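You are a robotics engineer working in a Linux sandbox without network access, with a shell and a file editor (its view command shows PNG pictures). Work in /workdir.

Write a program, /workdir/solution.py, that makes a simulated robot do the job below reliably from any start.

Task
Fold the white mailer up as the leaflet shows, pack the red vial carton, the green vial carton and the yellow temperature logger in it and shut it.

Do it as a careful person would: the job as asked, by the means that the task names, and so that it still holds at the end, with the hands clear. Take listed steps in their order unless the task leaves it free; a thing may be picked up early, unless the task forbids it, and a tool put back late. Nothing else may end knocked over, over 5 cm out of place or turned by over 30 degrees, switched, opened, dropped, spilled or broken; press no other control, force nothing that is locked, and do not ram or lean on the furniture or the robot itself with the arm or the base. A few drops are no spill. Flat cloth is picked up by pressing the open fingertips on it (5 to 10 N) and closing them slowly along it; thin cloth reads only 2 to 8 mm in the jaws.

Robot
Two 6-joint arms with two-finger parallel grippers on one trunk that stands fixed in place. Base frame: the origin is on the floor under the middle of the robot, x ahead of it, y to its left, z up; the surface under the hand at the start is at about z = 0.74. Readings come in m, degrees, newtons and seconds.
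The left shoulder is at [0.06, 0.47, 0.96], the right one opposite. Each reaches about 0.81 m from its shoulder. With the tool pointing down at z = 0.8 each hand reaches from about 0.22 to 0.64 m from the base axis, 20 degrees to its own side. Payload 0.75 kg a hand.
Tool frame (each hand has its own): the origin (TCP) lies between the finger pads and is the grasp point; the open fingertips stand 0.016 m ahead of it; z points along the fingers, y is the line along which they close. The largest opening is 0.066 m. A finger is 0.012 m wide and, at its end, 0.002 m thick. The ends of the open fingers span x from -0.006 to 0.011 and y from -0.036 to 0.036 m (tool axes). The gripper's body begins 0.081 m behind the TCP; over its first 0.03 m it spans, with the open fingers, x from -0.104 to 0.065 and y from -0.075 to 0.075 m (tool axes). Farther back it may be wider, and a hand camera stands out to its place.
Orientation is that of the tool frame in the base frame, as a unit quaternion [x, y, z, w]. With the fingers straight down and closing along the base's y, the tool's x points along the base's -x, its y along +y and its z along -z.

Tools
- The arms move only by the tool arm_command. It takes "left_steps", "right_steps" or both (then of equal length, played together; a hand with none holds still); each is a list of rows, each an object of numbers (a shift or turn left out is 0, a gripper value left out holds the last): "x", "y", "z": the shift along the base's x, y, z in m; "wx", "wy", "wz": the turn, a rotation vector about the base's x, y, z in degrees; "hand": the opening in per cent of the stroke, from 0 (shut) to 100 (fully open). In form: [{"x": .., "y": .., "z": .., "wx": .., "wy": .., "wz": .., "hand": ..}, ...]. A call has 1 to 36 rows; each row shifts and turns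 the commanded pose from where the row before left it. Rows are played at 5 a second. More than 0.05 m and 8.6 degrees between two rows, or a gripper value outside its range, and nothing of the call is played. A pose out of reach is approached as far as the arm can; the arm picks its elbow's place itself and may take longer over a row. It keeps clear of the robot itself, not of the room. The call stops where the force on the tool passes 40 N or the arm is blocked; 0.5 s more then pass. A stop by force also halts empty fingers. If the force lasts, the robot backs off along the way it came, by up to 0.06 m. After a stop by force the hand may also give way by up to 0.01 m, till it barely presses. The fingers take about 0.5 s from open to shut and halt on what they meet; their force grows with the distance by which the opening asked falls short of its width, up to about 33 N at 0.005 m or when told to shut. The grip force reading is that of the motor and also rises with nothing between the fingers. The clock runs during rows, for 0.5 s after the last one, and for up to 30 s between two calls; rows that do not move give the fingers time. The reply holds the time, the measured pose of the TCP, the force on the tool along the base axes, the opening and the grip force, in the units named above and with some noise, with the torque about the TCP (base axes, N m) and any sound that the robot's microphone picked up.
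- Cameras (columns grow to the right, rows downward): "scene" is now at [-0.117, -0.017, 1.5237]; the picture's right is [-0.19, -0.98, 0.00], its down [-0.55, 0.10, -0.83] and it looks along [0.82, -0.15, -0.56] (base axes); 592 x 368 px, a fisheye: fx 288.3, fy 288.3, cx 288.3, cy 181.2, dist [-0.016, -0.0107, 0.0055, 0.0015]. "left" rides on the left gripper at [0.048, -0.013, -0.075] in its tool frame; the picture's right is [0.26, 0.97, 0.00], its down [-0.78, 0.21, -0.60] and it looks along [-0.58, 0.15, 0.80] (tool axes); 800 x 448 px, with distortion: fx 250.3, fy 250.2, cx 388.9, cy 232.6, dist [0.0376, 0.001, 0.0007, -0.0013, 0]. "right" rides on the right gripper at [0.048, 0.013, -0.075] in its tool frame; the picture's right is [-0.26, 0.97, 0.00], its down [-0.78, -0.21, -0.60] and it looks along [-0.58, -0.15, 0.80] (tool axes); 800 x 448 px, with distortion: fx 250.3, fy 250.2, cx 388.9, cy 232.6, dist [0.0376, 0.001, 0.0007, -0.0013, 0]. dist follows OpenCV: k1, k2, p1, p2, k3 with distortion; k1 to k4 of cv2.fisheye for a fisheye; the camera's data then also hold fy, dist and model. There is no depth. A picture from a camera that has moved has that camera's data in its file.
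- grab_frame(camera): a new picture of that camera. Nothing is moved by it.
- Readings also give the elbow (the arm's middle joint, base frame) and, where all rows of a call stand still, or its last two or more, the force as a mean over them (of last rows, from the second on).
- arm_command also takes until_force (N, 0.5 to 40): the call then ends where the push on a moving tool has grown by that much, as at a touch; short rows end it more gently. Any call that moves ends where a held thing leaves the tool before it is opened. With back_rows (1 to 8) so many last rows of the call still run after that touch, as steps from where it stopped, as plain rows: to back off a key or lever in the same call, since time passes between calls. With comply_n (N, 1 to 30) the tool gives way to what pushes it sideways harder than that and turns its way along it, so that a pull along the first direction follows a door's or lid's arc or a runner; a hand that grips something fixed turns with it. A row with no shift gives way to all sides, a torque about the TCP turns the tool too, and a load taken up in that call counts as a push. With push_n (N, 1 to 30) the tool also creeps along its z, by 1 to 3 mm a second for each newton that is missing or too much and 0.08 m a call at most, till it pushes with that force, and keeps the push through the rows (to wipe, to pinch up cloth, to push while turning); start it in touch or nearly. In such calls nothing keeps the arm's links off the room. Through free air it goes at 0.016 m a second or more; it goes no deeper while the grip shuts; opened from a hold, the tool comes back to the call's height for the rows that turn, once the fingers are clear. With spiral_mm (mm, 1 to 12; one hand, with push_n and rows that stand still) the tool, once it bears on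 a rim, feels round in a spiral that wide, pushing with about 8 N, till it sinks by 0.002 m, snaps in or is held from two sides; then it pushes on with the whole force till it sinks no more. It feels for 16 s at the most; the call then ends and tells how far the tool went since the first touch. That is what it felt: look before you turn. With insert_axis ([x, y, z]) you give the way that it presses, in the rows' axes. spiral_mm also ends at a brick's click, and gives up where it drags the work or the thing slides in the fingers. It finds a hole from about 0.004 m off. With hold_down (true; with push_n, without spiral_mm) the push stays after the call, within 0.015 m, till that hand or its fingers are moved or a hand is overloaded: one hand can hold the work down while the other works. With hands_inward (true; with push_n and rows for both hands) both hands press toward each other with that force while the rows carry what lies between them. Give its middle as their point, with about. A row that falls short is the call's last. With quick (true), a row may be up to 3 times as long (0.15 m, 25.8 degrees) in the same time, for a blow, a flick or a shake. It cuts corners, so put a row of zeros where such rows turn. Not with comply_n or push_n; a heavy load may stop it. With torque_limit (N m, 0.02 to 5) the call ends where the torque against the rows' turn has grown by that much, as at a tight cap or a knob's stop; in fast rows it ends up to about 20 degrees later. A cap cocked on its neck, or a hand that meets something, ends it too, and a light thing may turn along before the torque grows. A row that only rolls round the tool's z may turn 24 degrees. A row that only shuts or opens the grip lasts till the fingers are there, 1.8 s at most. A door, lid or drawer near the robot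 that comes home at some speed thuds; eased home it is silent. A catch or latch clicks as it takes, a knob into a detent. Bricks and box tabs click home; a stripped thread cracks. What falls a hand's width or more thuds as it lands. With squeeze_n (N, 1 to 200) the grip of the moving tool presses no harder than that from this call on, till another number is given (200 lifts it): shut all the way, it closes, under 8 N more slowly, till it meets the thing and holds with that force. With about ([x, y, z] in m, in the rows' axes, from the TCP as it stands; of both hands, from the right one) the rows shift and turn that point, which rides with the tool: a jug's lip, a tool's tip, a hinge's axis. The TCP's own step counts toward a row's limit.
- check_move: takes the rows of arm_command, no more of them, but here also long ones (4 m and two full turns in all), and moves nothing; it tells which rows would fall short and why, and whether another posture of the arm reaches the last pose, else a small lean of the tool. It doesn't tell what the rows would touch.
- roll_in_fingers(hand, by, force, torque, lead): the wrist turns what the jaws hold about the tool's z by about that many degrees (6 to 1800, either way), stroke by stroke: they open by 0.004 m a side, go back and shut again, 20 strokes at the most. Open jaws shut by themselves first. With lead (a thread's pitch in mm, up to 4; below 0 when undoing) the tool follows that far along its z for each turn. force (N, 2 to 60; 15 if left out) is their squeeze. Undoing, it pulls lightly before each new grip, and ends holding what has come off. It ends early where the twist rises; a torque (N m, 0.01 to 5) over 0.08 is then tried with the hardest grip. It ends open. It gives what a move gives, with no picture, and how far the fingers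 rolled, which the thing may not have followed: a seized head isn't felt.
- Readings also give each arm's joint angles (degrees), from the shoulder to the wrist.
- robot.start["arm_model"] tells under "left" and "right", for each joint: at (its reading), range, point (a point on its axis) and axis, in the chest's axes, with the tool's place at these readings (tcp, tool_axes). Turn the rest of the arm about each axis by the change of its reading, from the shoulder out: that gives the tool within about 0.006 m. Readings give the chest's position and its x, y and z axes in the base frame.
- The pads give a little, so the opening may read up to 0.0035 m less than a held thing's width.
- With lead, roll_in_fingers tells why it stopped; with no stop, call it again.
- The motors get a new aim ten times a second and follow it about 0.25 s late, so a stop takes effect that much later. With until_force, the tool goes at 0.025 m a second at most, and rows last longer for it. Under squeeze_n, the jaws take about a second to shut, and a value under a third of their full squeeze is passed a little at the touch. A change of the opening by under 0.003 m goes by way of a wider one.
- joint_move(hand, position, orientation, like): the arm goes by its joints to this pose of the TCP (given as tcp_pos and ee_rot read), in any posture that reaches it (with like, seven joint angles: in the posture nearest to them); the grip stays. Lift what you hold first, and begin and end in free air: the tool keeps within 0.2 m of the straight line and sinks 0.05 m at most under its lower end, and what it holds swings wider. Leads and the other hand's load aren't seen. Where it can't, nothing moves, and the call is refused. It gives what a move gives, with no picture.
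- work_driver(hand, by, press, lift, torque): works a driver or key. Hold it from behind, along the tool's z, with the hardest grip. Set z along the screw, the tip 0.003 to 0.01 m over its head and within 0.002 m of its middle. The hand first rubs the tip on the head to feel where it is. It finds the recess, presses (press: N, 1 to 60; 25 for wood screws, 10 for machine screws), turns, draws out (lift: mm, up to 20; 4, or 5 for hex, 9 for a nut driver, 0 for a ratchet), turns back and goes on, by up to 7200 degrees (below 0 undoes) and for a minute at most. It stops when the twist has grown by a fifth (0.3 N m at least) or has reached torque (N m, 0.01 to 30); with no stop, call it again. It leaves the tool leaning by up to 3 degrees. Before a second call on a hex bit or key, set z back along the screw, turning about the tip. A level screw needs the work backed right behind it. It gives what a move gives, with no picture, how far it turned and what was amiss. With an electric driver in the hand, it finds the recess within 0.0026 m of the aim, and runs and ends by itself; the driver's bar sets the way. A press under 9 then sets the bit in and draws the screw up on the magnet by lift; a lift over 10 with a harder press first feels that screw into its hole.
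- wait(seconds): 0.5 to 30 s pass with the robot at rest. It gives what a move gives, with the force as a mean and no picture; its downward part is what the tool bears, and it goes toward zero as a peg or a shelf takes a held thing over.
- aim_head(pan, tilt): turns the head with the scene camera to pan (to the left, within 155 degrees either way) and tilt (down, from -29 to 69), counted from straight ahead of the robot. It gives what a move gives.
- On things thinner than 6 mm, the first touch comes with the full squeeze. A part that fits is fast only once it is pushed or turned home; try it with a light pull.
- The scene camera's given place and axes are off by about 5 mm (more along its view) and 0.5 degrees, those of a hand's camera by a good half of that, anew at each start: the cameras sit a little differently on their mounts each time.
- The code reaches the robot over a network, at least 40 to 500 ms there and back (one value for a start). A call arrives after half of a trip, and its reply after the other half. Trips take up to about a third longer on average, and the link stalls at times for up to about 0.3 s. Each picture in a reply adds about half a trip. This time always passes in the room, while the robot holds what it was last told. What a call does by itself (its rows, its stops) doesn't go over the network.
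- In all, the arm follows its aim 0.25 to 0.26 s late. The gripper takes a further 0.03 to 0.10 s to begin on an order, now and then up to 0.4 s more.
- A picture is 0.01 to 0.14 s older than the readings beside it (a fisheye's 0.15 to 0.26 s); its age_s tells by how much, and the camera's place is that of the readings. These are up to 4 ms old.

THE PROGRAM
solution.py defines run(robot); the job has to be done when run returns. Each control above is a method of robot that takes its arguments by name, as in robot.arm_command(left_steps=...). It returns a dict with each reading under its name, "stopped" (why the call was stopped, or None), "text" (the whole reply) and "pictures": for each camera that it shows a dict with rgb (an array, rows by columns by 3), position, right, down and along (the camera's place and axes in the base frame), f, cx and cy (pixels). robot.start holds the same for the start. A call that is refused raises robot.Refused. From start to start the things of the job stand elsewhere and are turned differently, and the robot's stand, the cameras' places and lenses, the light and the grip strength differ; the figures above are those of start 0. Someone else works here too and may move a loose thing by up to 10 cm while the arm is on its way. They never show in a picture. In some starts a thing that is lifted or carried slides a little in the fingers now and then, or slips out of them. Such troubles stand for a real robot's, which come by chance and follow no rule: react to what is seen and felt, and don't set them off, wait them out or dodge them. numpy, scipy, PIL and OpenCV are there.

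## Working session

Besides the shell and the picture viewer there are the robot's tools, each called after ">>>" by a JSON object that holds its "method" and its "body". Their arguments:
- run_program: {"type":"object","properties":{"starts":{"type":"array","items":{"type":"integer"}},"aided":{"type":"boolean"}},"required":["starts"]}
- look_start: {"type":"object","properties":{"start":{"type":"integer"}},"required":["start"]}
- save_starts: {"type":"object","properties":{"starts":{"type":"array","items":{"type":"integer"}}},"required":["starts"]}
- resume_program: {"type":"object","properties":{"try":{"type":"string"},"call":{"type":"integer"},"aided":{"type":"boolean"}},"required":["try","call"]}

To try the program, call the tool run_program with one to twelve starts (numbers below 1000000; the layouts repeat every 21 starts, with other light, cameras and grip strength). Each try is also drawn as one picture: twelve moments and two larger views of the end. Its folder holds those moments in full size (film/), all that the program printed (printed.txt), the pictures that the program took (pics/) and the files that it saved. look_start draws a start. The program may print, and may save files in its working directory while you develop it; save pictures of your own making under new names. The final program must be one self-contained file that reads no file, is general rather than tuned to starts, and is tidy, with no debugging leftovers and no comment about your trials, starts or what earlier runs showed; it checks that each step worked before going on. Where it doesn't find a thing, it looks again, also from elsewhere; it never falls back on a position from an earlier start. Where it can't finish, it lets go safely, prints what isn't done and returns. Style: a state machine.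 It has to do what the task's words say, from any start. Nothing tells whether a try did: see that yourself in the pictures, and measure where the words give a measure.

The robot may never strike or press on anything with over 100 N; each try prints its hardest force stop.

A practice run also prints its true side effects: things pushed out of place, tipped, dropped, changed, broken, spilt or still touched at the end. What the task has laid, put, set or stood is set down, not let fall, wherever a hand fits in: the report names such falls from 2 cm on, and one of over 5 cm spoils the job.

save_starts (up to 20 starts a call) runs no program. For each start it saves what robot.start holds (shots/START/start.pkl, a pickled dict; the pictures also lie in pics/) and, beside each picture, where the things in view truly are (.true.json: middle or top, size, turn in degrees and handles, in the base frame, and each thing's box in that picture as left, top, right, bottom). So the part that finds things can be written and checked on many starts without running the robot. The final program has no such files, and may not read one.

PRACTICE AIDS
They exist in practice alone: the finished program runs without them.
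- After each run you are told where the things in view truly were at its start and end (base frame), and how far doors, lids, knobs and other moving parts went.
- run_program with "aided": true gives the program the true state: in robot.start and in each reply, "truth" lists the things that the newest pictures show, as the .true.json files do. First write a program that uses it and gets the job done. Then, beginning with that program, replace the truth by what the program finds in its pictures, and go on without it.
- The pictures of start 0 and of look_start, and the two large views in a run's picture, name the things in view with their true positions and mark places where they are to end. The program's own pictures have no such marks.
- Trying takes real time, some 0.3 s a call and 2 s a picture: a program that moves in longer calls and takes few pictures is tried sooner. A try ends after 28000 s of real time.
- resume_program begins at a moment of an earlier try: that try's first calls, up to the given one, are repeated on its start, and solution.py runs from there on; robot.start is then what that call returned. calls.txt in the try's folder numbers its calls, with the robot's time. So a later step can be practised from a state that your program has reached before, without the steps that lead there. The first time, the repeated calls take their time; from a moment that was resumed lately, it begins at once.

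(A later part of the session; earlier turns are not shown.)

>>> {"method": "resume_program", "body": {"try": "076_start0", "call": 639, "aided": true}}

```text
start 0: the program ran to its end; ended at 877 s after 66 calls; force stops 0; side effects: none; picture: runs/081_start0/film.png
truly, at the start (base frame, m): white mailer middle [0.323, -0.028, 0.741], turned -106.0 degrees; red vial carton middle [0.319, 0.277, 0.756], turned -115.0 degrees; white mailer inside top [0.327, -0.029, 0.743], turned -106.0 degrees; green vial carton middle [0.436, 0.258, 0.756], turned -93.0 degrees; yellow temperature logger middle [0.35, -0.436, 0.749], turned -130.0 degrees; white mailer left wall top middle [0.367, 0.126, 0.741], turned to 0.0 degrees (shut 90.0, open 0.0); white mailer left outer wall middle [0.358, 0.092, 0.741], turned to -0.0 degrees (shut 90.0, open 0.0); white mailer left front ear middle [0.274, 0.105, 0.741], turned to -0.0 degrees (shut 90.0, open 0.0); white mailer left inner wall middle [0.377, 0.159, 0.741], turned to 0.0 degrees (shut 90.0, open 0.0); white mailer right back ear middle [0.372, -0.16, 0.741], turned to 0.0 degrees (shut 90.0, open 0.0); white mailer right outer wall middle [0.288, -0.148, 0.741], turned to -0.0 degrees (shut 90.0, open 0.0); white mailer right wall top middle [0.278, -0.181, 0.741], turned to 0.0 degrees (shut 90.0, open 0.0); white mailer left back ear middle [0.435, 0.058, 0.741], turned to 0.0 degrees (shut 90.0, open 0.0); white mailer right inner wall middle [0.269, -0.214, 0.741], turned to 0.0 degrees (shut 90.0, open 0.0); white mailer back wall middle [0.405, -0.051, 0.741], turned to -0.0 degrees (shut 90.0, open 0.0); white mailer front wall middle [0.241, -0.004, 0.741], turned to 0.0 degrees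 (shut 90.0, open 0.0)
truly, at the end (base frame, m): white mailer middle [0.372, 0.003, 0.741], turned -93.0 degrees; red vial carton middle [0.38, 0.045, 0.759], turned -180.0 degrees; white mailer inside top [0.376, 0.003, 0.743], turned -93.0 degrees; green vial carton middle [0.374, -0.036, 0.759], turned 179.0 degrees; yellow temperature logger middle [0.382, -0.001, 0.752], turned -2.0 degrees; white mailer left wall top middle [0.377, 0.093, 0.804], turned to 93.9 degrees (shut 90.0, open 0.0); white mailer left lid wing middle [0.379, 0.084, 0.78], turned to 90.2 degrees (shut 90.0, open 0.0); white mailer left outer wall middle [0.377, 0.096, 0.773], turned to 89.6 degrees (shut 90.0, open 0.0); white mailer lid middle [0.374, 0.003, 0.803], turned to 91.9 degrees (shut 90.0, open 0.0); white mailer front wall middle [0.318, 0.006, 0.773], turned to 89.0 degrees (shut 90.0, open 0.0); white mailer back wall middle [0.426, 0.0, 0.773], turned to 89.9 degrees (shut 90.0, open 0.0); white mailer right wall top middle [0.368, -0.087, 0.805], turned to 80.0 degrees (shut 90.0, open 0.0); leaflet middle [0.715, -0.106, 0.873], turned -88.0 degrees
truly, parts that move: white mailer left wall top turns from 90 (shut) to 0 (open) degrees: 0 at the start, 0 to 95 on the way, 93.9 at the end; white mailer left outer wall turns from 90 (shut) to 0 (open) degrees: -0 at the start, -0 to 89.6 on the way, 89.6 at the end; white mailer left front ear turns from 90 (shut) to 0 (open) degrees: -0 at the start, -0 to 89.5 on the way, 89.5 at the end; white mailer left inner wall turns from 90 (shut) to 0 (open) degrees: 0 at the start, 0 to 97.9 on the way, 85.4 at the end; white mailer right back ear turns from 90 (shut) to 0 (open) degrees: 0 at the start, 0 to 0 on the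 way, 0 at the end; white mailer right outer wall turns from 90 (shut) to 0 (open) degrees: -0 at the start, -0 to 89.6 on the way, 89.6 at the end; white mailer right wall top turns from 90 (shut) to 0 (open) degrees: 0 at the start, 0 to 80 on the way, 80 at the end; white mailer left back ear turns from 90 (shut) to 0 (open) degrees: 0 at the start, 0 to 0 on the way, 0 at the end
   box [371.1   5. ] -3.7 moved [0. 0.] 0.0 Rwing=91 Lwing=90 Lwall top=81 Rwall top=80 tuck flap=57 Louter=90 Router=90 Linner=98 Rinner=99 
[647] ridge off 0,-1,2 F -6,1,20 Lwall top=93 Lfront ear=90 Linner=87 front=89 back=90 lid=-47 Rfront ear=90 | box 371 5 1 -4 t1
[654] (-45, 52, 27) off -0,-0,-10 F 17,10,-4 Lwall top=95 tuck flap=73 Linner=85 | box 371 5 0 -4 t0
[656] (-40, 72, 26) off 1,-1,-10 F 16,9,-3 tuck flap=65 lid=-31 | box 371 5 0 -4 t0
[658] (-25, 77, 25) off 1,-2,-7 F 14,7,-2 lid=-15 | box 371 5 0 -4 t0
[660] (-10, 79, 25) off 2,-0,-5 F 13,8,-2 lid=0 | box 371 5 0 -4 t0
[662] (5, 80, 25) off 1,-0,-4 F 11,8,-3 lid=15 | box 371 5 0 -4 t0
[664] (18, 80, 26) off 0,1,-3 F 11,8,-2 lid=26 | box 371 5 0 -4 t0
[666] (24, 82, 31) off 1,1,-1 F 10,8,-2 tuck flap=78 | box 371 5 0 -4 t0
[668] (24, 92, 35) off -1,1,-1 F 9,8,-2 tuck flap=88 | box 371 5 0 -4 t0
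[670] (22, 105, 35) off -3,0,-0 F -9,-7,5 tuck flap=98 | box 371 5 0 -4 t0
[672] (18, 116, 34) off -3,0,-1 F -10,-9,4 tuck flap=112 lid=22 | box 371 5 0 -4 t0
   box [374.2   6.4] -3.6 moved [3.  1.6] 0.2 tuck flap=108 
[682] backed off -1,2,-10 F 19,-10,-3  | box 375 7 0 -3 t0
CHECKPOINT backed 682 t 858.8
[684] (30, 117, 34) off -2,1,-2 F 6,7,-2 tuck flap=113 lid=34 | box 374 7 0 -3 t0
[686] (42, 118, 34) off -4,2,-0 F 6,8,-4 tuck flap=111 lid=45 | box 374 8 0 -4 t0
[688] (54, 119, 33) off -4,2,0 F -0,0,4 lid=55 | box 374 8 0 -4 t0
[690] (66, 119, 32) off -4,2,1 F -1,2,5 lid=66 | box 375 7 0 -3 t0
[692] (69, 102, 22) off -2,3,2 F 4,9,-5 tuck flap=103 lid=68 | box 373 3 0 -3 t0
[694] (76, 60, 20) off 2,-0,2 F -5,-6,7 tuck flap=102 lid=72 | box 372 3 0 -3 t0
[696] (84, 30, 24) off 1,-0,0 F -5,-6,8 tuck flap=96 lid=82 | box 372 3 0 -3 t0
[698] (92, 15, 28) off 1,-0,1 F -6,-7,6 lid=90 | box 372 3 0 -3 t0
[700] off off 0,-2,-6 F -1,-0,-6 tuck flap=88 | box 372 3 0 -3 t0
   box [372.2   2.9] -3.1 moved [-1.8 -3.5] 0.5  
CHECKPOINT shut 705 t 876.6
```

View /workdir/runs/081_start0/film.png

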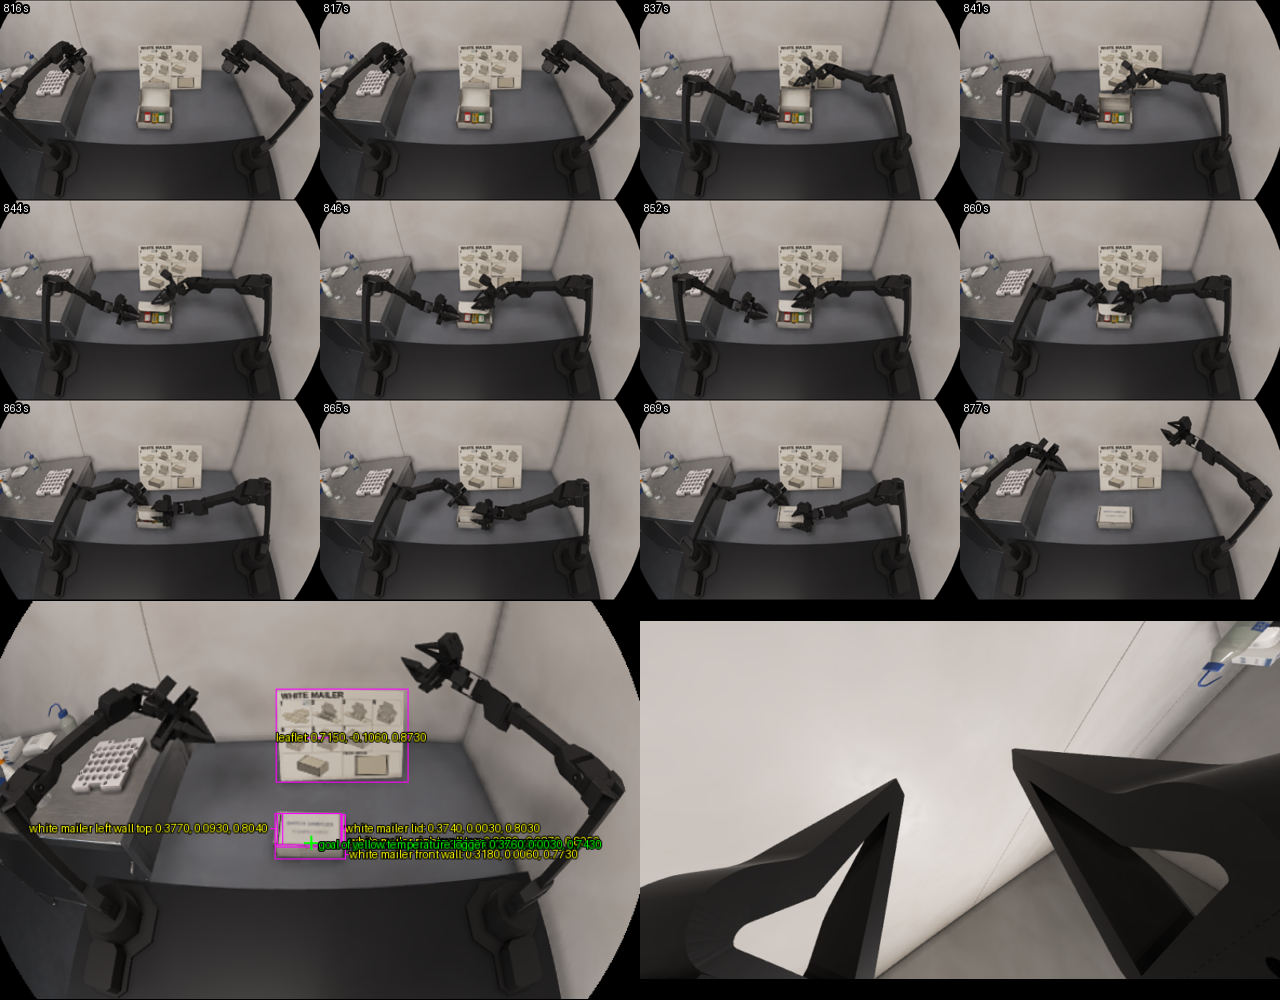

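```bash
cd /workdir
cp dev/job.py dev/job_081.py; cat dev/view.py dev/calib.py dev/kin.py; ls runs | tail -30
```

```text
# ---------------------------------------------------------------- pictures

class View:
    """One picture with its lens and the camera pose that the robot reported."""

    def __init__(self, pic):
        self.rgb = np.asarray(pic['rgb'])
        self.height, self.width = self.rgb.shape[:2]
        axes = np.array([pic['right'], pic['down'], pic['along']], float).T
        self.reported = frame(pic['position'], Rotation.from_matrix(axes).as_matrix())
        self.pose = self.reported
        self.focal = np.array([pic['f'], pic.get('fy', pic['f'])], float)
        self.centre = np.array([pic['cx'], pic['cy']], float)
        self.dist = np.r_[pic.get('dist', []), np.zeros(5)][:5]
        self.fisheye = pic.get('model') == 'fisheye'
        self.pale = gaussian_filter(self.rgb.min(2).astype(np.float32), 0.7)
        self.bright = gaussian_filter(self.rgb.max(2).astype(np.float32), 0.7)

    def pixels(self, X):
        """Pixels of points given in the camera's frame."""
        z = np.maximum(X[..., 2], 1e-3)
        x, y, k = X[..., 0] / z, X[..., 1] / z, self.dist
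        r2 = x * x + y * y
        if self.fisheye:
            r = np.sqrt(r2) + 1e-12
            t = np.arctan(r)
            s = t * (1 + k[0] * t ** 2 + k[1] * t ** 4 + k[2] * t ** 6 + k[3] * t ** 8) / r
            xd, yd = x * s, y * s
        else:
            r2 = np.minimum(r2, 20)
            s = 1 + k[0] * r2 + k[1] * r2 ** 2 + k[4] * r2 ** 3
            xd = x * s + 2 * k[2] * x * y + k[3] * (r2 + 2 * x * x)
            yd = y * s + k[2] * (r2 + 2 * y * y) + 2 * k[3] * x * y
        return np.stack([xd, yd], -1) * self.focal + self.centre

    def project(self, P):
        return self.pixels(apply(inv(self.pose), P))

    def inside(self, px, margin=3):
        return ((px[..., 0] > margin) & (px[..., 0] < self.width - 1 - margin)
                & (px[..., 1] > margin) & (px[..., 1] < self.height - 1 - margin))

    def rays(self, px):
        """Base-frame directions of pixels."""
        px = np.asarray(px, float).reshape(-1, 1, 2)
        K = np.array([[self.focal[0], 0, self.centre[0]], [0, self.focal[1], self.centre[1]], [0, 0, 1]])
        if self.fisheye:
            xy = cv2.fisheye.undistortPoints(px, K, self.dist[:4].copy())
        else:
            xy = cv2.undistortPoints(px, K, self.dist)
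        return np.c_[xy.reshape(-1, 2), np.ones(len(px))] @ self.pose[:3, :3].T

    def on_plane(self, px, z):
        d = self.rays(px)
        return self.pose[:3, 3] + d * ((z - self.pose[2, 3]) / np.minimum(d[:, 2], -1e-3))[:, None]

    def sample(self, image, px):
        return map_coordinates(image, [px[..., 1], px[..., 0]], order=1, mode='nearest')

    def normals(self, X, tangent, outward):
        """Pixels of edge points (camera frame) and the edges' outward normals in the picture."""
        px = self.pixels(X)
        t = self.pixels(X + 1e-3 * tangent) - px
        n = np.c_[t[:, 1], -t[:, 0]] / (np.linalg.norm(t, axis=1)[:, None] + 1e-9)
        side = ((self.pixels(X + 1e-3 * outward) - px) * n).sum(1)
        return px, n * np.where(side < 0, -1, 1)[:, None]

    def find_steps(self, image, px, n, reach, least, floor=None):
        """Along each normal, the strongest fall of the image (not to below floor): offsets, and which were found."""
        s = np.arange(-reach - 2, reach + 2.1, 0.5)
        line = self.sample(image, px[:, None] + n[:, None] * s[None, :, None])
        fall = line[:, :-4] - line[:, 4:]
        if floor is not None:
            fall = np.where(np.c_[line[:, 8:], np.repeat(line[:, -1:], 4, 1)] > floor, fall, 0)
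        k = np.clip(np.argmax(fall, 1), 1, fall.shape[1] - 2)
        i = np.arange(len(k))
        bend = fall[i, k - 1] - 2 * fall[i, k] + fall[i, k + 1]
        fine = 0.25 * (fall[i, k - 1] - fall[i, k + 1]) / np.where(bend < -1e-6, bend, -1e9)
        offset = s[2:-2][k] + np.clip(fine, -0.5, 0.5)
        return offset, (fall[i, k] > least) & (np.abs(offset) < reach) & self.inside(px)


def sample_edges(segments, spacing):
    """Points, tangents and outward normals along (start, end, outward) segments."""
    P, T, N = [], [], []
    for a, b, out in segments:
        a, b = np.asarray(a, float), np.asarray(b, float)
        n = max(1, int(np.linalg.norm(b - a) / spacing))
        for t in (np.arange(n) + 0.5) / n:
            P.append(a + t * (b - a))
            T.append(unit(b - a))
            N.append(out)
    return np.array(P), np.array(T), np.array(N, float)


def nudged(T, d):
    """A pose shifted by d[:3] and turned by d[3:] about its own origin, along the outer axes."""
    return frame(T[:3, 3] + d[:3], rotm(d[3:]) @ T[:3, :3])


def fit_camera(view, pose, edges, image, reaches, sigma, least, floor=None):
    """Camera pose (in the edges' frame) that lays the model's edges on the picture's.

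    Returns the pose, its information matrix, and the number of edge points that agree."""
    P, T, N = edges
    start, prior = pose, np.diag(1 / np.repeat(sigma, 3) ** 2)
    for reach in reaches:
        R = pose[:3, :3]
        X = apply(inv(pose), P)
        px, n = view.normals(X, T @ R, N @ R)
        offset, ok = view.find_steps(image, px, n, reach, least, floor)
        ok &= X[:, 2] > 0.02
        goal, n, Q = (px + n * offset[:, None])[ok], n[ok], P[ok]

        def misses(camera):
            return ((view.pixels(apply(inv(camera), Q)) - goal) * n).sum(1)

        for _ in range(4):
            r = misses(pose)
            J = np.stack([(misses(nudged(pose, d)) - r) / 1e-5 for d in np.eye(6) * 1e-5], 1)
            scale = 0.2 * reach + 0.1
            w = 1 / (scale ** 2 + r ** 2)
            info = J.T @ (J * w[:, None])
            away = np.r_[pose[:3, 3] - start[:3, 3], rotv(pose @ inv(start))]
            pose = nudged(pose, -np.linalg.solve(info + prior, J.T @ (w * r) + prior @ away))
    return pose, info, int((np.abs(misses(pose)) < 0.8).sum())


def finger_edges(width, shape=None):
    """The outline of both fingertips as the hand's own camera sees it, in the tool frame."""
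    far0, far1, near0, near1, pad, back, rise = FINGER if shape is None else shape
    segments = []
    for s in (-1, 1):
        y = width / 2
        segments += [((far0, s * (y + rise), 0.015), (far1, s * (y + pad), -0.012), (-1, 0, 0)),
                     ((near0, s * (y + rise + 0.002), 0.015), (near1, s * (y + back), -0.012), (1, s, 0))]
        segments += [((far0 + 0.002, s * (y + rise), 0.016), (near0 - 0.002, s * (y + rise), 0.016), (0, 0, 1))] * 3
    return sample_edges(segments, 0.0015)


FINGER = (-0.0018, -0.0111, 0.0085, 0.0144, 0.0026, 0.0124, 0.0002)


def fit_mount(view, mount, width, shape=None):
    """Where the camera sits on its hand, from the fingertips in its picture."""
    edges = P, T, N = finger_edges(width, shape)
    dark = -np.log(view.bright + 10)
    steps = np.arange(-0.009, 0.0091, 0.001)
    trials = np.stack(np.meshgrid(steps, steps, steps[::2]), -1).reshape(-1, 3)
    R = mount[:3, :3]
    X = apply(inv(mount), P)
    n = view.normals(X, T @ R, N @ R)[1]
    px = view.pixels(X[None] - trials[:, None])
    score = np.clip(view.sample(dark, px - 2 * n) - view.sample(dark, px + 2 * n), -0.3, 0.5).mean(1)
    guess = mount @ frame(trials[np.argmax(score)])
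    image = -np.minimum(view.bright, 140)
    return fit_camera(view, guess, edges, image, (5, 3, 2), (0.005, np.radians(0.02)), 4)


# ---------------------------------------------------------------- calibration on the flat blank

def sight_blank(view, box, wide=True):
    """Fits the flat blank in a hand's picture. Returns the camera's pose in its frame and the fit's weight."""
    floor = 0.55 * np.median(view.pale[view.pale > 45])
    reaches = (30, 20, 12, 8, 5, 3, 3) if wide else (10, 6, 4, 3, 3)
    pose, info, count = fit_camera(view, inv(box) @ view.pose, BLANK_EDGES, view.pale, reaches,
                                   (0.006, np.radians(1.5)), 14, min(floor, 48))
    return (pose, info) if count > 90 else None


def calibrate(hands, sightings, box):
    """Finds the arms' errors and the blank's place that agree best with all sightings."""
    from_x = lambda x: shift(0, 0, x[3]) @ box @ shift(x[0], x[1], 0) @ turn((0, 0, 1), np.degrees(x[2]))
    size = len(ERROR_SIGMA)
    play = np.diag(np.r_[[0.0007] * 3, [np.radians(0.15)] * 3] ** 2)
    weights = [np.linalg.cholesky(np.linalg.inv(4 * np.linalg.inv(info) + play)).T for _, _, info in sightings]

    def residuals(x):
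        errors = {hand: x[4 + size * i:4 + size * (i + 1)] for i, hand in enumerate(hands)}
        out = [x[:4] / (0.05, 0.05, 0.2, 0.002)] + [e / ERROR_SIGMA for e in errors.values()]
        for (view, pose, _), weight in zip(sightings, weights):
            model = inv(from_x(x)) @ view.hand.camera(view.q, errors[view.hand])
            out.append(weight @ np.r_[model[:3, 3] - pose[:3, 3], rotv(model @ inv(pose))])
        return np.concatenate(out)

    x = np.r_[np.zeros(4), np.concatenate([hand.error for hand in hands])]
    for _ in range(3):
        r = residuals(x)
        J = np.stack([(residuals(x + d) - r) / 1e-5 for d in np.eye(len(x)) * 1e-5], 1)
        w = 1 / np.sqrt(1 + (r / 3) ** 2)
        x = x - np.linalg.lstsq(J * w[:, None], r * w, rcond=None)[0]
    for i, hand in enumerate(hands):
        hand.error = x[4 + size * i:4 + size * (i + 1)]
    return from_x(x), float(np.sqrt(np.mean(residuals(x) ** 2)))
import re

import numpy as np
import cv2
from scipy.ndimage import gaussian_filter, map_coordinates
from scipy.spatial import cKDTree
from scipy.spatial.transform import Rotation

SIDES = ('left', 'right')
JOINTS = [0, 1, 3, 4, 5, 6]          # the readings list a fixed joint too


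# ---------------------------------------------------------------- geometry

def unit(v):
    v = np.asarray(v, float)
    return v / np.linalg.norm(v)


def cross(a, b):
    return np.array([a[1] * b[2] - a[2] * b[1], a[2] * b[0] - a[0] * b[2], a[0] * b[1] - a[1] * b[0]])


def rotm(w):
    """Rotation matrix of a rotation vector in radians."""
    return cv2.Rodrigues(np.asarray(w, float).reshape(3, 1))[0]


def rotv(R):
    return Rotation.from_matrix(R[:3, :3]).as_rotvec()


def frame(p=(0, 0, 0), R=None):
    T = np.eye(4)
    T[:3, 3] = p
    if R is not None:
        T[:3, :3] = R
    return T


def inv(T):
    return frame(-T[:3, :3].T @ T[:3, 3], T[:3, :3].T)


def apply(T, P):
    return np.asarray(P, float) @ T[:3, :3].T + T[:3, 3]


def turn(axis, degrees, point=(0, 0, 0)):
    """The motion that turns about an axis through a point."""
    R = rotm(unit(axis) * np.radians(degrees))
    return frame(point - R @ np.asarray(point, float), R)


def shift(x, y, z):
    return frame((x, y, z))


def blend(A, B, t):
    R = rotm(t * rotv(B[:3, :3] @ A[:3, :3].T)) @ A[:3, :3]
    return frame(A[:3, 3] + t * (B[:3, 3] - A[:3, 3]), R)


def gap(A, B):
    """Distance (m) and angle (degrees) between two poses."""
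    return np.linalg.norm(A[:3, 3] - B[:3, 3]), np.degrees(np.linalg.norm(rotv(A[:3, :3] @ B[:3, :3].T)))


class Chain:
    """Kinematics of one arm, from the model that the robot reports."""

    def __init__(self, model, chest):
        self.at = np.radians(np.array(model['at'])[JOINTS])
        self.limits = np.radians(np.array(model['range'])[JOINTS])
        self.points = apply(chest, np.array(model['point'])[JOINTS])
        self.axes = np.array([chest[:3, :3] @ unit(model['axis'][j]) for j in JOINTS])
        self.tool = chest @ frame(model['tcp'], Rotation.from_matrix(np.array(model['tool_axes']).T).as_matrix())

    def links(self, q):
        """Tool pose, and a point on each joint's axis with that axis."""
        R, t, points, axes = np.eye(3), np.zeros(3), [], []
        for p, a, d in zip(self.points, self.axes, q - self.at):
            points.append(R @ p + t)
            axes.append(R @ a)
            R = R @ rotm(a * d)
            t = points[-1] - R @ p
        return frame(t, R) @ self.tool, np.array(points), np.array(axes)

    def fk(self, q):
        return self.links(q)[0]

    def jacobian(self, q):
        T, points, axes = self.links(q)
        return T, np.vstack([np.cross(axes, T[:3, 3] - points).T, axes.T])

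    def ik(self, target, q):
        """Joint angles nearest to q for a tool pose, and what is left of the error (m)."""
        scale = np.array([1, 1, 1, 0.2, 0.2, 0.2])
        for _ in range(60):
            T, J = self.jacobian(q)
            e = np.r_[target[:3, 3] - T[:3, 3], rotv(target[:3, :3] @ T[:3, :3].T)] * scale
            if np.linalg.norm(e) < 2e-5:
                break
            J = J * scale[:, None]
            d = np.linalg.solve(J.T @ J + (1e-6 + 0.01 * e @ e) * np.eye(6), J.T @ e)
            q = np.clip(q + d / max(1, np.abs(d).max() / 0.4), *self.limits.T)
        return q, np.linalg.norm(e)
052_start0
053_start0
054_start0
055_start0
056_start0
057_start0
058_start0
059_start0
060_start0
061_start0
062_start0
063_start0
064_start0
065_start0
066_start0
067_start0
068_start0
069_start0
070_start0
071_start0
072_start0
073_start0
074_start0
075_start0
076_start0
077_start0
078_start0
079_start0
080_start0
081_start0
```

```bash
cd /workdir; ls runs/051_start0 runs/065_start0 | head -40; cat dev/e5.py; for r in 049 051 053 065 066 069 071; do echo "== $r"; cut -c1-150 runs/${r}_start0/printed.txt | grep -v '^<' | head -60 | awk 'NR<=44'; done | head -230; df -h /workdir | tail -1
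```

```text
runs/051_start0:
calls.txt
ck_bent.pkl
ck_front.pkl
ck_slid.pkl
film
film.png
log.pkl
pics
printed.txt
solution.py
takes.pkl

runs/065_start0:
calls.txt
ck_ears.pkl
ck_right.pkl
ck_staged.pkl
ck_swapped.pkl
film
film.png
log.pkl
pics
printed.txt
solution.py
takes.pkl
def trial(rig, hand, force, down, rows, lean, top=9):
    s=hand.sign; hinge,out,length=mm(0,s*93.2,0.6),np.array((0,s,0.)),0.131
    box=rig.box
    def at(degrees, r):
        a = np.radians(degrees)
        return box @ pose(hinge + r * (np.cos(a) * out + np.sin(a) * UP), -lean * out - UP, UP - out, (-1,0,0), STROKE)
    def load(degrees):
        a = np.radians(degrees)
        ray, tangent = np.cos(a) * out + np.sin(a) * UP, np.cos(a) * UP - np.sin(a) * out
        return box[:3, :3] @ (2 * min(1, degrees / 10) * tangent - force * ray)
    dn=-down*UP
    rig.move({hand: shift(0, 0, 0.012) @ at(0, length + 0.008)})
    rig.move({hand: at(0, length + 0.006)}, speed=0.04, settle=2)
    rig.follow(hand, [(at(0, length + 0.004), dn), (at(0, length - 0.001), dn),
                      (at(0, length - 0.001), load(0) / 2 + dn), (at(0, length - 0.001), load(0)+dn/2)])
    a=f'{(force,down,rows,lean)} loaded {fing(rig,hand)} F {hand.force}'
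    rig.follow(hand, [(at(t * top, length - 0.001), load(t * top)) for t in np.arange(1, rows + 1) / rows])
    a+=f' top {fing(rig,hand)} F {hand.force}'
    rig.look(hand); T={t['name'].replace('white mailer ',''):t for t in rig.last_truth}
    print(a,[T.get(hand.side+' '+n,{}).get('now') for n in ('outer wall','wall top','inner wall')])
    rig.move({hand: at(7, length + 0.015)}, speed=0.07)
    rig.look(hand); rig.box=true_box(rig)
def run(robot):
  try:
    rig,_=make_rig(robot); L,R=rig.left,rig.right
    rig.travel(R,[rig.box@pose(mm(0,-240,60),(0,.15,-1),(0,1,1),(-1,0,0),STROKE)],STROKE)
    for p in ((7,1.5,1,.15),(11,1.5,1,.15),(11,4,1,.15),(7,4,3,.15),(11,4,3,.15),(11,4,2,.03),(11,4,2,.3),(15,4,2,.15),(7,4,1,.3),(7,4,1,.03)):
        trial(rig,R,*p)
  finally: debug_save()
== 049
blank [340. -24. 740.] -14.999999999999998
left True 0.12747845568039984 [322.1 -26.1 740.1] -17.76940504820734
left True 0.2572850219916154 [326.6 -29.4 740.2] -16.990227181988693
left True 0.32213827205786577 [326.3 -28.7 739.9] -16.857146017435863
right True 0.3413940141306524 [321.7 -30.1 739.9] -17.415407426716047
right True 0.3856584662661128 [322.9 -30.  739.8] -17.250434579930637
right True 0.40495347650167124 [324.6 -30.8 739.2] -16.997545301262935
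CHECKPOINT survey 18 t 25.4
short [array([ 0.6,  0.4, -2.5]), array([-2. ,  2.6, -1.5])] [array([-5.5,  9.5,  6.5]), array([-9.4, -3.8,  7. ])]
   box [334.7 -35.8] -12.1 moved [-6.   3.2] -2.1  
CHECKPOINT drag 27 t 35.8
[41] top tip [80.3 80.5 33.2] off [-3.7  0.7 -4.2] F [-13.   14.    1.7] Lback ear=10 | box 335 -41 1 -12 t0
[49] top tip [80.  79.7 31.6] off [-4.  -0.1 -5.9] F [-9.5 10.9  1.1] Lback ear=48 | box 335 -42 1 -12 t0
   box [335.  -41.6] -11.9 moved [ 1.6 -5.7] 0.1 Lback ear=22 
[60] pinched 0.002 [  33.5   55.1   73.  -120.3  -48.6  160.7] tip [103.6  94.9   7.8] off [ 0.6 -1.6  0.1] F [-1.8  1.1  7.6] Lback ear=42 | box 335 
[68] laid w 0.0033 tip [21.7 99.5 31.9] off [7.3 2.6 0.9] F [10.9 -6.9 17.9] Lback ear=-36 Rback ear=-9 | box 331 -40 1 -10 t0
   box [328.2 -37.9] -11.3 moved [-7.4  2.3] 0.6 Lback ear=-39 Rback ear=-29 back=149 
[76] press tip [ 11.8 -19.5  25.4] off [ 2.8 -4.4 -6. ] F [ 8.4  6.4 19.1] Lback ear=-39 back=151 Rback ear=-37 | box 325 -36 0 -13 t0
[80] off tip [  9.  -19.   23.4] off [ 0.  -3.9 -8. ] F [ 3.1  3.9 13.8] back=154 Rback ear=-49 Lback ear=-49 | box 323 -35 0 -12 t0
[82] press 153 tip [  8.1 -18.9  21.3] off [ 1.5 -3.9 -6.1] F [ 2.8  4.1 21.8] back=157 lid=-4 Rback ear=-57 Lback ear=-57 | box 323 -35 0 -12 t0
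[84] press 157 tip [  6.3 -18.8  17.2] off [ 1.4 -3.8 -6.8] F [ 4.3  9.  24.4] back=161 lid=-9 Rback ear=-72 Lback ear=-72 | box 323 -35 0 -12 t0
[86] press 160 tip [  6.1 -19.   16. ] off [ 2.3 -4.  -5.4] F [ 4.6  9.8 28.8] back=162 lid=-11 Rback ear=-76 Lback ear=-76 | box 323 -35 0 -12 t0
   box [321.2 -33.9] -12.5 moved [-7.7  2.5] -1.1 back=97 Lback ear=-38 Rback ear=-38 
   box [321.2 -33.9] -12.5 moved [0. 0.] 0.0 back=97 Lback ear=-38 Rback ear=-38 
CHECKPOINT back 90 t 112.7
   box [392.8 -35. ] -2.9 moved [16.9  7.4] 5.1 Rwing=6 Lback ear=-37 Rback ear=-29 
CHECKPOINT slid 105 t 134.2
Traceback (most recent call last):
  File "solution.py", line 1195, in run
    pop_ear(rig,'front',L,R); sync(rig,L)
    ~~~~~~~^^^^^^^^^^^^^^^^^
  File "solution.py", line 1083, in pop_ear
    hold_level(rig, helper, (f * 82, -s * 35), (-0.2, s * 0.3, -1), width=0.03)
    ~~~~~~~~~~^^^^^^^^^^^^^^^^^^^^^^^^^^^^^^^^^^^^^^^^^^^^^^^^^^^^^^^^^^^^^^^^^
  File "solution.py", line 1022, in hold_level
    hold(rig, hand, p, along, cross(along, UP), camera, width, force)
    ~~~~^^^^^^^^^^^^^^^^^^^^^^^^^^^^^^^^^^^^^^^^^^^^^^^^^^^^^^^^^^^^^
  File "solution.py", line 980, in hold
    rig.travel(hand, [off, at(40), at(5)], width)
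    ~~~~~~~~~~^^^^^^^^^^^^^^^^^^^^^^^^^^^^^^^^^^^
== 051
   box [321.1 -34. ] -12.5 moved [-0.1 -0.1] -0.0 Lback ear=-38 Rback ear=-38 
   box [347.  -34.1] -3.8 moved [-18.6   3.3] 4.2 Lback ear=-38 Rback ear=-38 
CHECKPOINT slid 105 t 134.6
   box [346.8 -34. ] -3.9 moved [-0.2  0.1] -0.0 Lback ear=-38 back=94 
[120] pinched 0.0017 tip [ 47.1  87.7 117.2] off [ 0.9 -2.3 -0. ] F [-4.2  3.   4.2] Lback ear=-38 back=94 | box 346 -35 0 -4 t0
[122] bent 0.0018 tip [108.   92.4  64.9] off [5.3 3.2 2.6] F [-6.5  7.7  6.6] Lwing=24 Lback ear=-38 back=90 lid=-94 | box 347 -33 0 -1 t0
[124] back 0.0019 tip [ 85.9  91.2 104.5] off [ 3.3  1.5 -1.4] F [ 9.9 -4.  -0.4] Lwing=16 Lback ear=-38 back=92 lid=-45 | box 347 -33 0 -2 t0
   box [347.  -33.8] -1.4 moved [0.1 0.2] 2.5 Lwing=8 Lback ear=-38 back=89 lid=-45 
   box [347.  -33.8] -1.4 moved [0. 0.] -0.0 Lwing=8 Lback ear=-38 back=89 lid=-45 
CHECKPOINT bent 130 t 167.2
[143] top tip [-85.   91.1  29. ] off [-1.  11.4 -8.4] F [-7.9 22.5  6.6] Lfront ear=31 back=87 Lback ear=-38 Rback ear=-38 | box 347 -39 0 -1 t0
[151] top tip [-86.6  80.6  34.6] off [-2.6  0.9 -2.8] F [-6.5 10.2  1.6] Lfront ear=50 back=87 Lback ear=-38 Rback ear=-38 | box 347 -39 0 -1 t0
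   box [347.3 -38.4] -1.2 moved [ 0.4 -4.6] 0.2 Lfront ear=22 back=87 Lback ear=-38 
[162] pinched 0.0019 [ 52.7  33.2 126.7 121.9  34.5 -67.2] tip [-103.1   94.9    9.4] off [-0.1 -1.6  1.6] F [ 0.9 -0.6  6.6] Lfront ear=41 back=87 Lb
[170] laid w 0.0021 tip [-14.1  94.3  37.5] off [ 0.4 -2.6  6.6] F [-5.8  0.7 21.8] Lfront ear=-37 Rfront ear=-8 Rback ear=-38 Lback ear=-38 front=142
   box [353.  -36.1] 1.0 moved [5.6 2.5] 2.1 Lfront ear=-38 Lback ear=-38 front=147 Rfront ear=-24 Lwing=8 Rback ear=-38 
[178] press tip [-14.1 -16.9  26.9] off [-5.1 -1.9 -4.5] F [-10.8 -10.2  17.4] Lfront ear=-37 front=150 back=87 Lback ear=-38 Rfront ear=-30 Lwing=8 l
[182] off tip [-12.4 -16.9  24.7] off [-3.4 -1.8 -6.7] F [-3.9 -3.3 14.1] front=153 back=87 Rfront ear=-45 Lfront ear=-46 lid=-45 Lwing=8 Lback ear=-3
[184] press 153 tip [-11.1 -16.8  22.1] off [-4.5 -1.8 -5.3] F [-4.3 -1.8 21.4] front=156 back=87 Rfront ear=-54 Lfront ear=-54 lid=-45 Lwing=8 Lback 
[186] press 157 tip [ -9.4 -17.3  17.5] off [-4.6 -2.3 -6.5] F [-5.7 -4.3 23. ] front=162 back=87 Rfront ear=-72 Lfront ear=-72 lid=-45 Lwing=8 Lback 
[188] press 160 tip [ -9.  -17.   16.3] off [-5.2 -2.  -5.1] F [-7.  -3.7 27. ] front=163 back=87 Rfront ear=-77 Lfront ear=-77 lid=-45 Lwing=8 Lback 
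   box [367.8 -34. ] 4.5 moved [14.9  1.8] 3.5 front=95 Lfront ear=-38 Rfront ear=-38 Lwing=8 Lback ear=-38 back=86 lid=-45 
   box [367.8 -34. ] 4.5 moved [0. 0.] -0.0 front=95 Lfront ear=-38 Rfront ear=-38 Lwing=8 Lback ear=-38 back=86 lid=-45 
CHECKPOINT front 192 t 244.2
== 053
   box [389.2 -40. ] -2.0 moved [-0.8 -0. ] 1.0 Rfront ear=-38 Lfront ear=-38 Rback ear=-38 Lback ear=-38 
CHECKPOINT slid 205 t 261.9
Traceback (most recent call last):
  File "solution.py", line 1225, in run
    stand_inside(rig,R,25); report(rig,f'in {R.width}',R,R); sync(rig)
    ~~~~~~~~~~~~^^^^^^^^^^
  File "solution.py", line 1110, in stand_inside
    rig.grip({hand: 0.051})
    ~~~~~~~~^^^^^^^^^^^^^^^
  File "solution.py", line 730, in grip
    self.play({hand: [{'hand': percent(width)}, {}] for hand, width in widths.items()}, **options)
    ~~~~~~~~~^^^^^^^^^^^^^^^^^^^^^^^^^^^^^^^^^^^^^^^^^^^^^^^^^^^^^^^^^^^^^^^^^^^^^^^^^^^^^^^^^^^^^
  File "solution.py", line 642, in play
    raise Trouble(f'the arm was stopped ({why})')
== 065
   box [389. -40.] -1.8 moved [-0.2  0. ] 0.2 Lwing=8 lid=-45 Rback ear=-38 Lback ear=-38 back=84 
[214] grasped 0.0311 off -2,-1,-3 F 7,-4,0 Lfront ear=-38 front=95 | box 389 -40 1 -2 t0
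[219] down 0.0311 off -1,-1,-2 F 5,-2,-3  | box 389 -40 1 -2 t0
[227] grasped 0.0308 off -1,1,-3 F -2,0,3  | box 389 -40 1 -2 t0
[232] down 0.0308 off -2,-2,-2 F -4,0,-4  | box 389 -40 1 -2 t0
   box [387.2 -40.3] -2.4 moved [-1.7 -0.3] -0.6 front=92 Rfront ear=-38 
CHECKPOINT staged 243 t 315.4
[248] half off -2,1,-3 F -6,6,6 Lfront ear=49 | box 389 -43 0 -3 t0
[250] flat off 0,-5,4 F 10,-14,-5 Lfront ear=172 front=88 | box 384 -39 0 -3 t0
[252] off off 0,0,-3 F 6,-4,-8 front=92 Lfront ear=91 | box 384 -39 0 -3 t0
   box [384.2 -38.8] -2.9 moved [-3.1  1.3] -0.5  
[258] half off -0,2,-7 F 8,-3,-9 Lback ear=59 back=88 | box 384 -39 0 -3 t0
[260] flat off -1,-4,3 F -9,1,9 Lback ear=172 Lwing=17 lid=-48 | box 382 -39 0 -1 t0
[262] off off -2,1,-5 F 8,-5,-9 Lwing=9 Lback ear=90 | box 382 -39 0 -1 t0
   box [381.7 -38.9] -0.7 moved [-2.5 -0.2] 2.2  
   box [381.9 -37.7] -0.9 moved [0.2 1.2] -0.2 Lback ear=89 lid=-46 
[283] half off -0,-0,-2 F -7,-5,6 Rfront ear=71 | box 382 -38 0 -1 t0
[285] flat off 0,6,3 F 9,12,-4 Rfront ear=172 front=89 | box 381 -40 0 0 t0
[287] off off 1,0,-2 F 7,4,-9 front=92 Rfront ear=91 | box 382 -40 0 1 t0
   box [381.5 -39.9] 0.6 moved [-0.3 -2.2] 1.5  
[293] half off 2,-2,-4 F 11,2,-9 Rback ear=68 | box 382 -39 0 1 t0
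[295] flat off 2,0,0 F -7,-3,5 Rback ear=172 Lfront ear=88 Rwing=18 lid=-49 | box 383 -37 1 2 t0
[297] off off 0,-0,-3 F 8,4,-8 Rwing=5 Rback ear=91 | box 380 -38 0 0 t0
   box [380.  -38.2] -0.4 moved [-1.5  1.7] -0.9  
CHECKPOINT ears 298 t 397.4
[308] top off -1,-3,-2 F -8,-10,3 Rinner=-68 Rwall top=-11 Router=65 | box 381 -36 0 0 t0
[315] top off -1,-2,-3 F -9,-9,2 Rinner=-71 Rwall top=-9 | box 381 -35 0 0 t0
   box [381.5 -35.3] -0.2 moved [1.5 2.9] 0.1 Rinner=-36 Rwall top=-1 Router=29 lid=-46 
[322] under off 0,-0,-3 F -8,-4,5  | box 382 -35 0 0 t0
[324] lifted off -0,-3,-4 F 0,-3,-8 Rinner=-28 Rwall top=2 Router=73 | box 382 -35 0 0 t0
   box [381.7 -35.8] -0.2 moved [ 0.2 -0.6] 0.0 Router=33 
[328] up off -0,-3,-4 F -6,-7,0 Rinner=-17 Rwall top=7 Router=90 | box 382 -36 0 0 t0
[331] shut 0.0084 off 3,-1,-0 F 8,8,-1 Rinner=116 Rwall top=63 | box 383 -35 0 0 t0
[337] slid 0.0089 off 0,-0,-4 F 4,5,-6 Rinner=115 Rwall top=65 | box 383 -35 0 0 t0
[342] shut 0.0088 off 2,0,-2 F 9,11,-4 Rinner=119 Rwall top=60 | box 384 -34 0 1 t0
[348] slid 0.0088 off 0,-0,-4 F 7,11,-7 Rinner=117 Rwall top=62 | box 384 -34 0 1 t0
[353] shut 0.0087 off 1,0,-2 F 8,9,-4 Rinner=120 Rwall top=59 | box 384 -34 0 1 t0
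[359] slid 0.0086 off -0,-0,-3 F 5,7,-8 Rinner=118 Rwall top=62 | box 384 -34 0 1 t0
   box [384.2 -33.9] 0.8 moved [2.5 1.9] 1.0 Rinner=72 Rwall top=36 Rfront ear=89 Router=52 
[369] ridge off -2,-1,-3 F 3,3,31 Rinner=86 Rwall top=34 | box 384 -34 0 1 t0
   box [384.4 -34. ] 0.7 moved [ 0.1 -0.1] -0.1 Rinner=72 
CHECKPOINT right 373 t 487.0
   box [384.3 -35.9] 0.8 moved [-0.  -1.9] 0.1 front=90 
CHECKPOINT swapped 386 t 502.8
== 066
[248] half off -2,1,-3 F -6,6,6 Lfront ear=48 front=92 back=84 Rfront ear=-38 Rback ear=-38 Lback ear=-38 lid=-45 | box 389 -43 0 -3 t0
[250] flat off 2,-3,1 F 10,-12,-3 Lfront ear=172 front=88 | box 386 -40 0 -3 t0
[252] off off 0,1,-3 F 7,-5,-8 front=92 Lfront ear=91 | box 386 -40 0 -3 t0
   box [386.  -40.2] -2.8 moved [-1.2  0. ] -0.3  
[258] half off -1,2,-7 F 10,-3,-8 Lback ear=60 back=89 Lwing=8 | box 386 -40 0 -3 t0
[260] flat off -2,-3,1 F -11,6,9 Lback ear=172 Lwing=13 | box 384 -40 0 -1 t0
[262] off off -2,1,-5 F 9,-5,-8 Lwing=9 Lback ear=91 | box 383 -39 0 0 t0
   box [382.7 -39.1] -0.1 moved [-3.3  0.9] 2.6  
   box [382.1 -38.7] -0.3 moved [-0.6  0.5] -0.1 lid=-47 
[283] half off -1,-0,-2 F -6,-5,6 Rfront ear=70 Lback ear=89 | box 382 -38 0 0 t0
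[285] flat off 2,4,2 F 10,11,-7 Rfront ear=172 front=90 | box 382 -39 0 1 t0
[287] off off 1,0,-2 F 7,4,-9 front=92 back=87 Rfront ear=91 | box 382 -39 0 1 t0
   box [382.1 -39. ] 0.9 moved [-0.  -0.3] 1.2  
[293] half off 2,-2,-4 F 11,0,-9 Rback ear=68 back=90 | box 382 -39 0 1 t0
[295] flat off 1,-2,-1 F -7,-4,5 Rback ear=172 Lfront ear=89 Rwing=14 | box 384 -36 1 2 t0
[297] off off -1,-0,-3 F 8,4,-8 Rwing=1 Rback ear=91 | box 380 -38 0 0 t0
   box [379.9 -37.8] -0.4 moved [-2.2  1.2] -1.3  
CHECKPOINT ears 298 t 396.8
[309] top off 0,-15,-10 F -6,-17,3 Rinner=20 Rwall top=13 | box 383 -31 0 -1 t0
[317] top off -2,-3,-5 F -7,-8,1 Rinner=32 | box 383 -31 0 -1 t0
   box [383.  -31.8] -0.8 moved [3.  6.1] -0.4 Rinner=12 Rwall top=1 lid=-45 
[326] under off -0,-0,-2 F -6,-4,5 Rinner=15 Rwall top=2 Router=4 | box 383 -32 0 -1 t0
[328] lifted off 1,-2,-3 F -0,-3,-6 Rinner=13 Router=73 | box 383 -32 0 -1 t0
   box [383.2 -31.8] -0.7 moved [ 0.2 -0. ] 0.0  
[332] up off 0,-2,-3 F -8,-7,4 Router=89 | box 383 -32 0 -1 t0
[335] shut 0.0083 off 3,-1,-2 F 8,8,-2 Rinner=113 Rwall top=67 front=91 back=88 | box 384 -31 0 0 t0
[341] slid 0.0089 off 0,-0,-4 F 4,8,-8 Rinner=111 Rwall top=69 | box 384 -32 0 0 t0
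[346] shut 0.0084 off 3,-1,-1 F 9,9,-3 Rinner=116 Rwall top=64 | box 385 -31 0 0 t0
[352] slid 0.009 off -0,-0,-4 F 4,7,-5 Rinner=113 Rwall top=67 | box 385 -31 0 0 t0
[357] shut 0.0086 off 2,-1,-3 F 6,7,-5 Rinner=117 Rwall top=63 | box 385 -30 0 0 t0
[363] slid 0.0086 off -0,-0,-3 F 4,7,-7 Rinner=115 Rwall top=65 | box 385 -31 0 0 t0
   box [385.  -30.8] -0.0 moved [1.9 1. ] 0.7 Rinner=70 Rwall top=38 Rfront ear=89 Router=52 
[373] ridge off -0,-2,-2 F -5,-3,26 Rinner=83 Rback ear=86 Router=48 | box 385 -31 0 0 t0
   box [385.  -30.9] -0.0 moved [ 0. -0.] -0.0 Rinner=70 Rback ear=89 
CHECKPOINT right 377 t 495.2
   box [385.2 -31.7] 0.4 moved [ 0.1 -0.9] 0.4  
CHECKPOINT swapped 391 t 512.5
[401] top off -2,10,-11 F -6,11,1 Linner=14 Lwall top=14 | box 387 -37 0 0 t0
[408] top off -3,1,-6 F -7,6,-0 Linner=-0 Lwall top=-0 | box 387 -37 0 0 t0
   box [386.8 -37.4] 0.2 moved [ 1.5 -5.7] -0.2  
[417] under off -0,0,-2 F -6,4,6  | box 387 -37 0 0 t0
[419] lifted off -1,1,-6 F 0,-0,-7  | box 387 -37 0 0 t0
   box [386.8 -37.1] 0.1 moved [0.1 0.3] -0.1  
[423] up off -0,-0,-2 F -7,7,4  | box 387 -37 0 0 t0
== 069
   box [380.  -38.1] -0.2 moved [ 0.1 -0.2] 0.2 Lwing=8 Lback ear=88 Rback ear=91 Lfront ear=86 lid=-45 Rfront ear=91 back=89 front=92 
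[309] square off 2,2,-1 F -6,9,2  | box 380 -38 0 0 t0
   box [379.7 -38.1] -0.1 moved [-0.3  0. ] 0.1  
CHECKPOINT square 312 t 411.2
[321] top off -2,0,-4 F -1,-1,-7  | box 380 -35 0 0 t0
   box [380.1 -35.1] -0.4 moved [0.4 3. ] -0.2  
[327] under off -0,-1,-3 F -6,-4,6 front=91 | box 380 -35 0 0 t0
[329] lifted off -1,-1,-3 F 0,-1,-7  | box 380 -35 0 0 t0
   box [380.1 -35.2] -0.4 moved [ 0.  -0.1] -0.0  
[333] up off -1,-1,-4 F -4,-4,-1  | box 380 -35 0 0 t0
[335] over off -2,-0,-3 F -7,-6,3  | box 380 -35 0 0 t0
[337] down off -1,-0,-2 F 1,2,4  | box 380 -35 0 0 t0
[340] shut 0.0022 off -1,1,-6 F 8,11,-2 Rback ear=94 Rfront ear=93 | box 380 -35 0 0 t0
[346] slid 0.0025 off -1,-2,-3 F 10,8,1 Rback ear=92 Rfront ear=91 | box 380 -36 0 0 t0
[350] over off -1,-0,-2 F -8,-7,3  | box 380 -36 0 0 t0
[352] down off -2,-2,-3 F -1,-1,4  | box 380 -36 0 0 t0
[355] shut 0.0025 off -1,0,-7 F 8,10,-1 Rback ear=93 Rfront ear=92 front=92 | box 380 -36 1 0 t0
[361] slid 0.0028 off -0,-2,-4 F 9,9,1 Rback ear=88 Rfront ear=88 | box 380 -36 0 0 t0
   box [380.2 -35.8] -0.4 moved [ 0.1 -0.6] -0.0 Rfront ear=90 
[372] ridge off -4,-7,-12 F 7,6,22  | box 380 -36 0 0 t0
   box [380.2 -35.8] -0.5 moved [0. 0.] -0.1  
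CHECKPOINT right 376 t 484.6
   box [381.8 -35.9] -0.2 moved [ 1.6 -0.1] 0.2  
CHECKPOINT swapped 388 t 499.0
[397] top off -2,0,-6 F 0,0,-6 Lwall top=3 Louter=5 | box 381 -38 0 0 t0
   box [381. -38.] -0.1 moved [-0.7 -2.1] 0.1  
[403] under off 0,-0,-1 F -7,4,6 Louter=8 | box 381 -38 0 0 t0
[405] lifted off -0,2,-6 F 0,1,-9 Linner=2 Lwall top=7 front=91 Louter=64 Lfront ear=88 | box 381 -38 0 0 t0
   box [381.  -38.1] -0.0 moved [-0.  -0.1] 0.1 Lwall top=5 
[409] up off 0,1,-3 F -7,7,4 Lwall top=8 Louter=82 | box 381 -38 0 0 t0
[411] over off -0,-2,1 F -7,8,5 Lwall top=99 Louter=90 Linner=10 Lfront ear=90 | box 381 -38 0 0 t0
[413] down off 2,-6,10 F 0,-3,15 Linner=62 | box 381 -38 0 0 t0
[416] shut 0.0084 off 2,-6,9 F 8,-14,3 Linner=109 Lwall top=71 back=87 | box 381 -38 0 0 t0
[420] slid 0.0091 off -0,-0,-4 F -2,5,-7 Linner=100 Lwall top=80 | box 381 -38 0 0 t0
   box [381.1 -38.1] 0.0 moved [ 0.1 -0.1] 0.0  
[430] ridge off -3,2,-2 F -7,9,28 Linner=98 | box 381 -38 0 0 t0
   box [381.1 -38.1] 0.0 moved [-0. -0.] -0.0  
   box [381.  -38.2] 0.0 moved [-0.1 -0. ] -0.0  
CHECKPOINT tray 440 t 559.3
== 071
   box [381.  -38.2] 0.0 moved [0. 0.] 0.0 Lwing=8 Rback ear=89 lid=-45 Rfront ear=91 
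   box [381.8 -38.3] -0.1 moved [ 0.8 -0.1] -0.1 Linner=98 Louter=90 Lfront ear=90 Lback ear=90 front=91 back=87 Lwall top=81 
[457] top off -4,-1,-3 F -1,-1,-8 Rwall top=4 Rinner=4 | box 382 -35 0 0 t0
   box [381.8 -35.4] -0.3 moved [-0.   2.9] -0.2  
gap 9.422403282425405
[467] top off -2,-1,-3 F -1,-2,-6 Rinner=16 Rwall top=18 Router=29 | box 382 -35 0 0 t0
   box [382.  -34.9] -0.5 moved [0.2 0.5] -0.2 Rinner=6 Rwall top=6 Router=7 
gap 27.82813385281691
[475] under off 1,-0,-1 F -7,-4,6  | box 382 -35 0 0 t0
[477] lifted off 1,-2,-2 F -0,-3,-5 Rwall top=8 Router=73 | box 382 -35 0 0 t0
/dev/vda        252G  2.7G   79G   4% /
```

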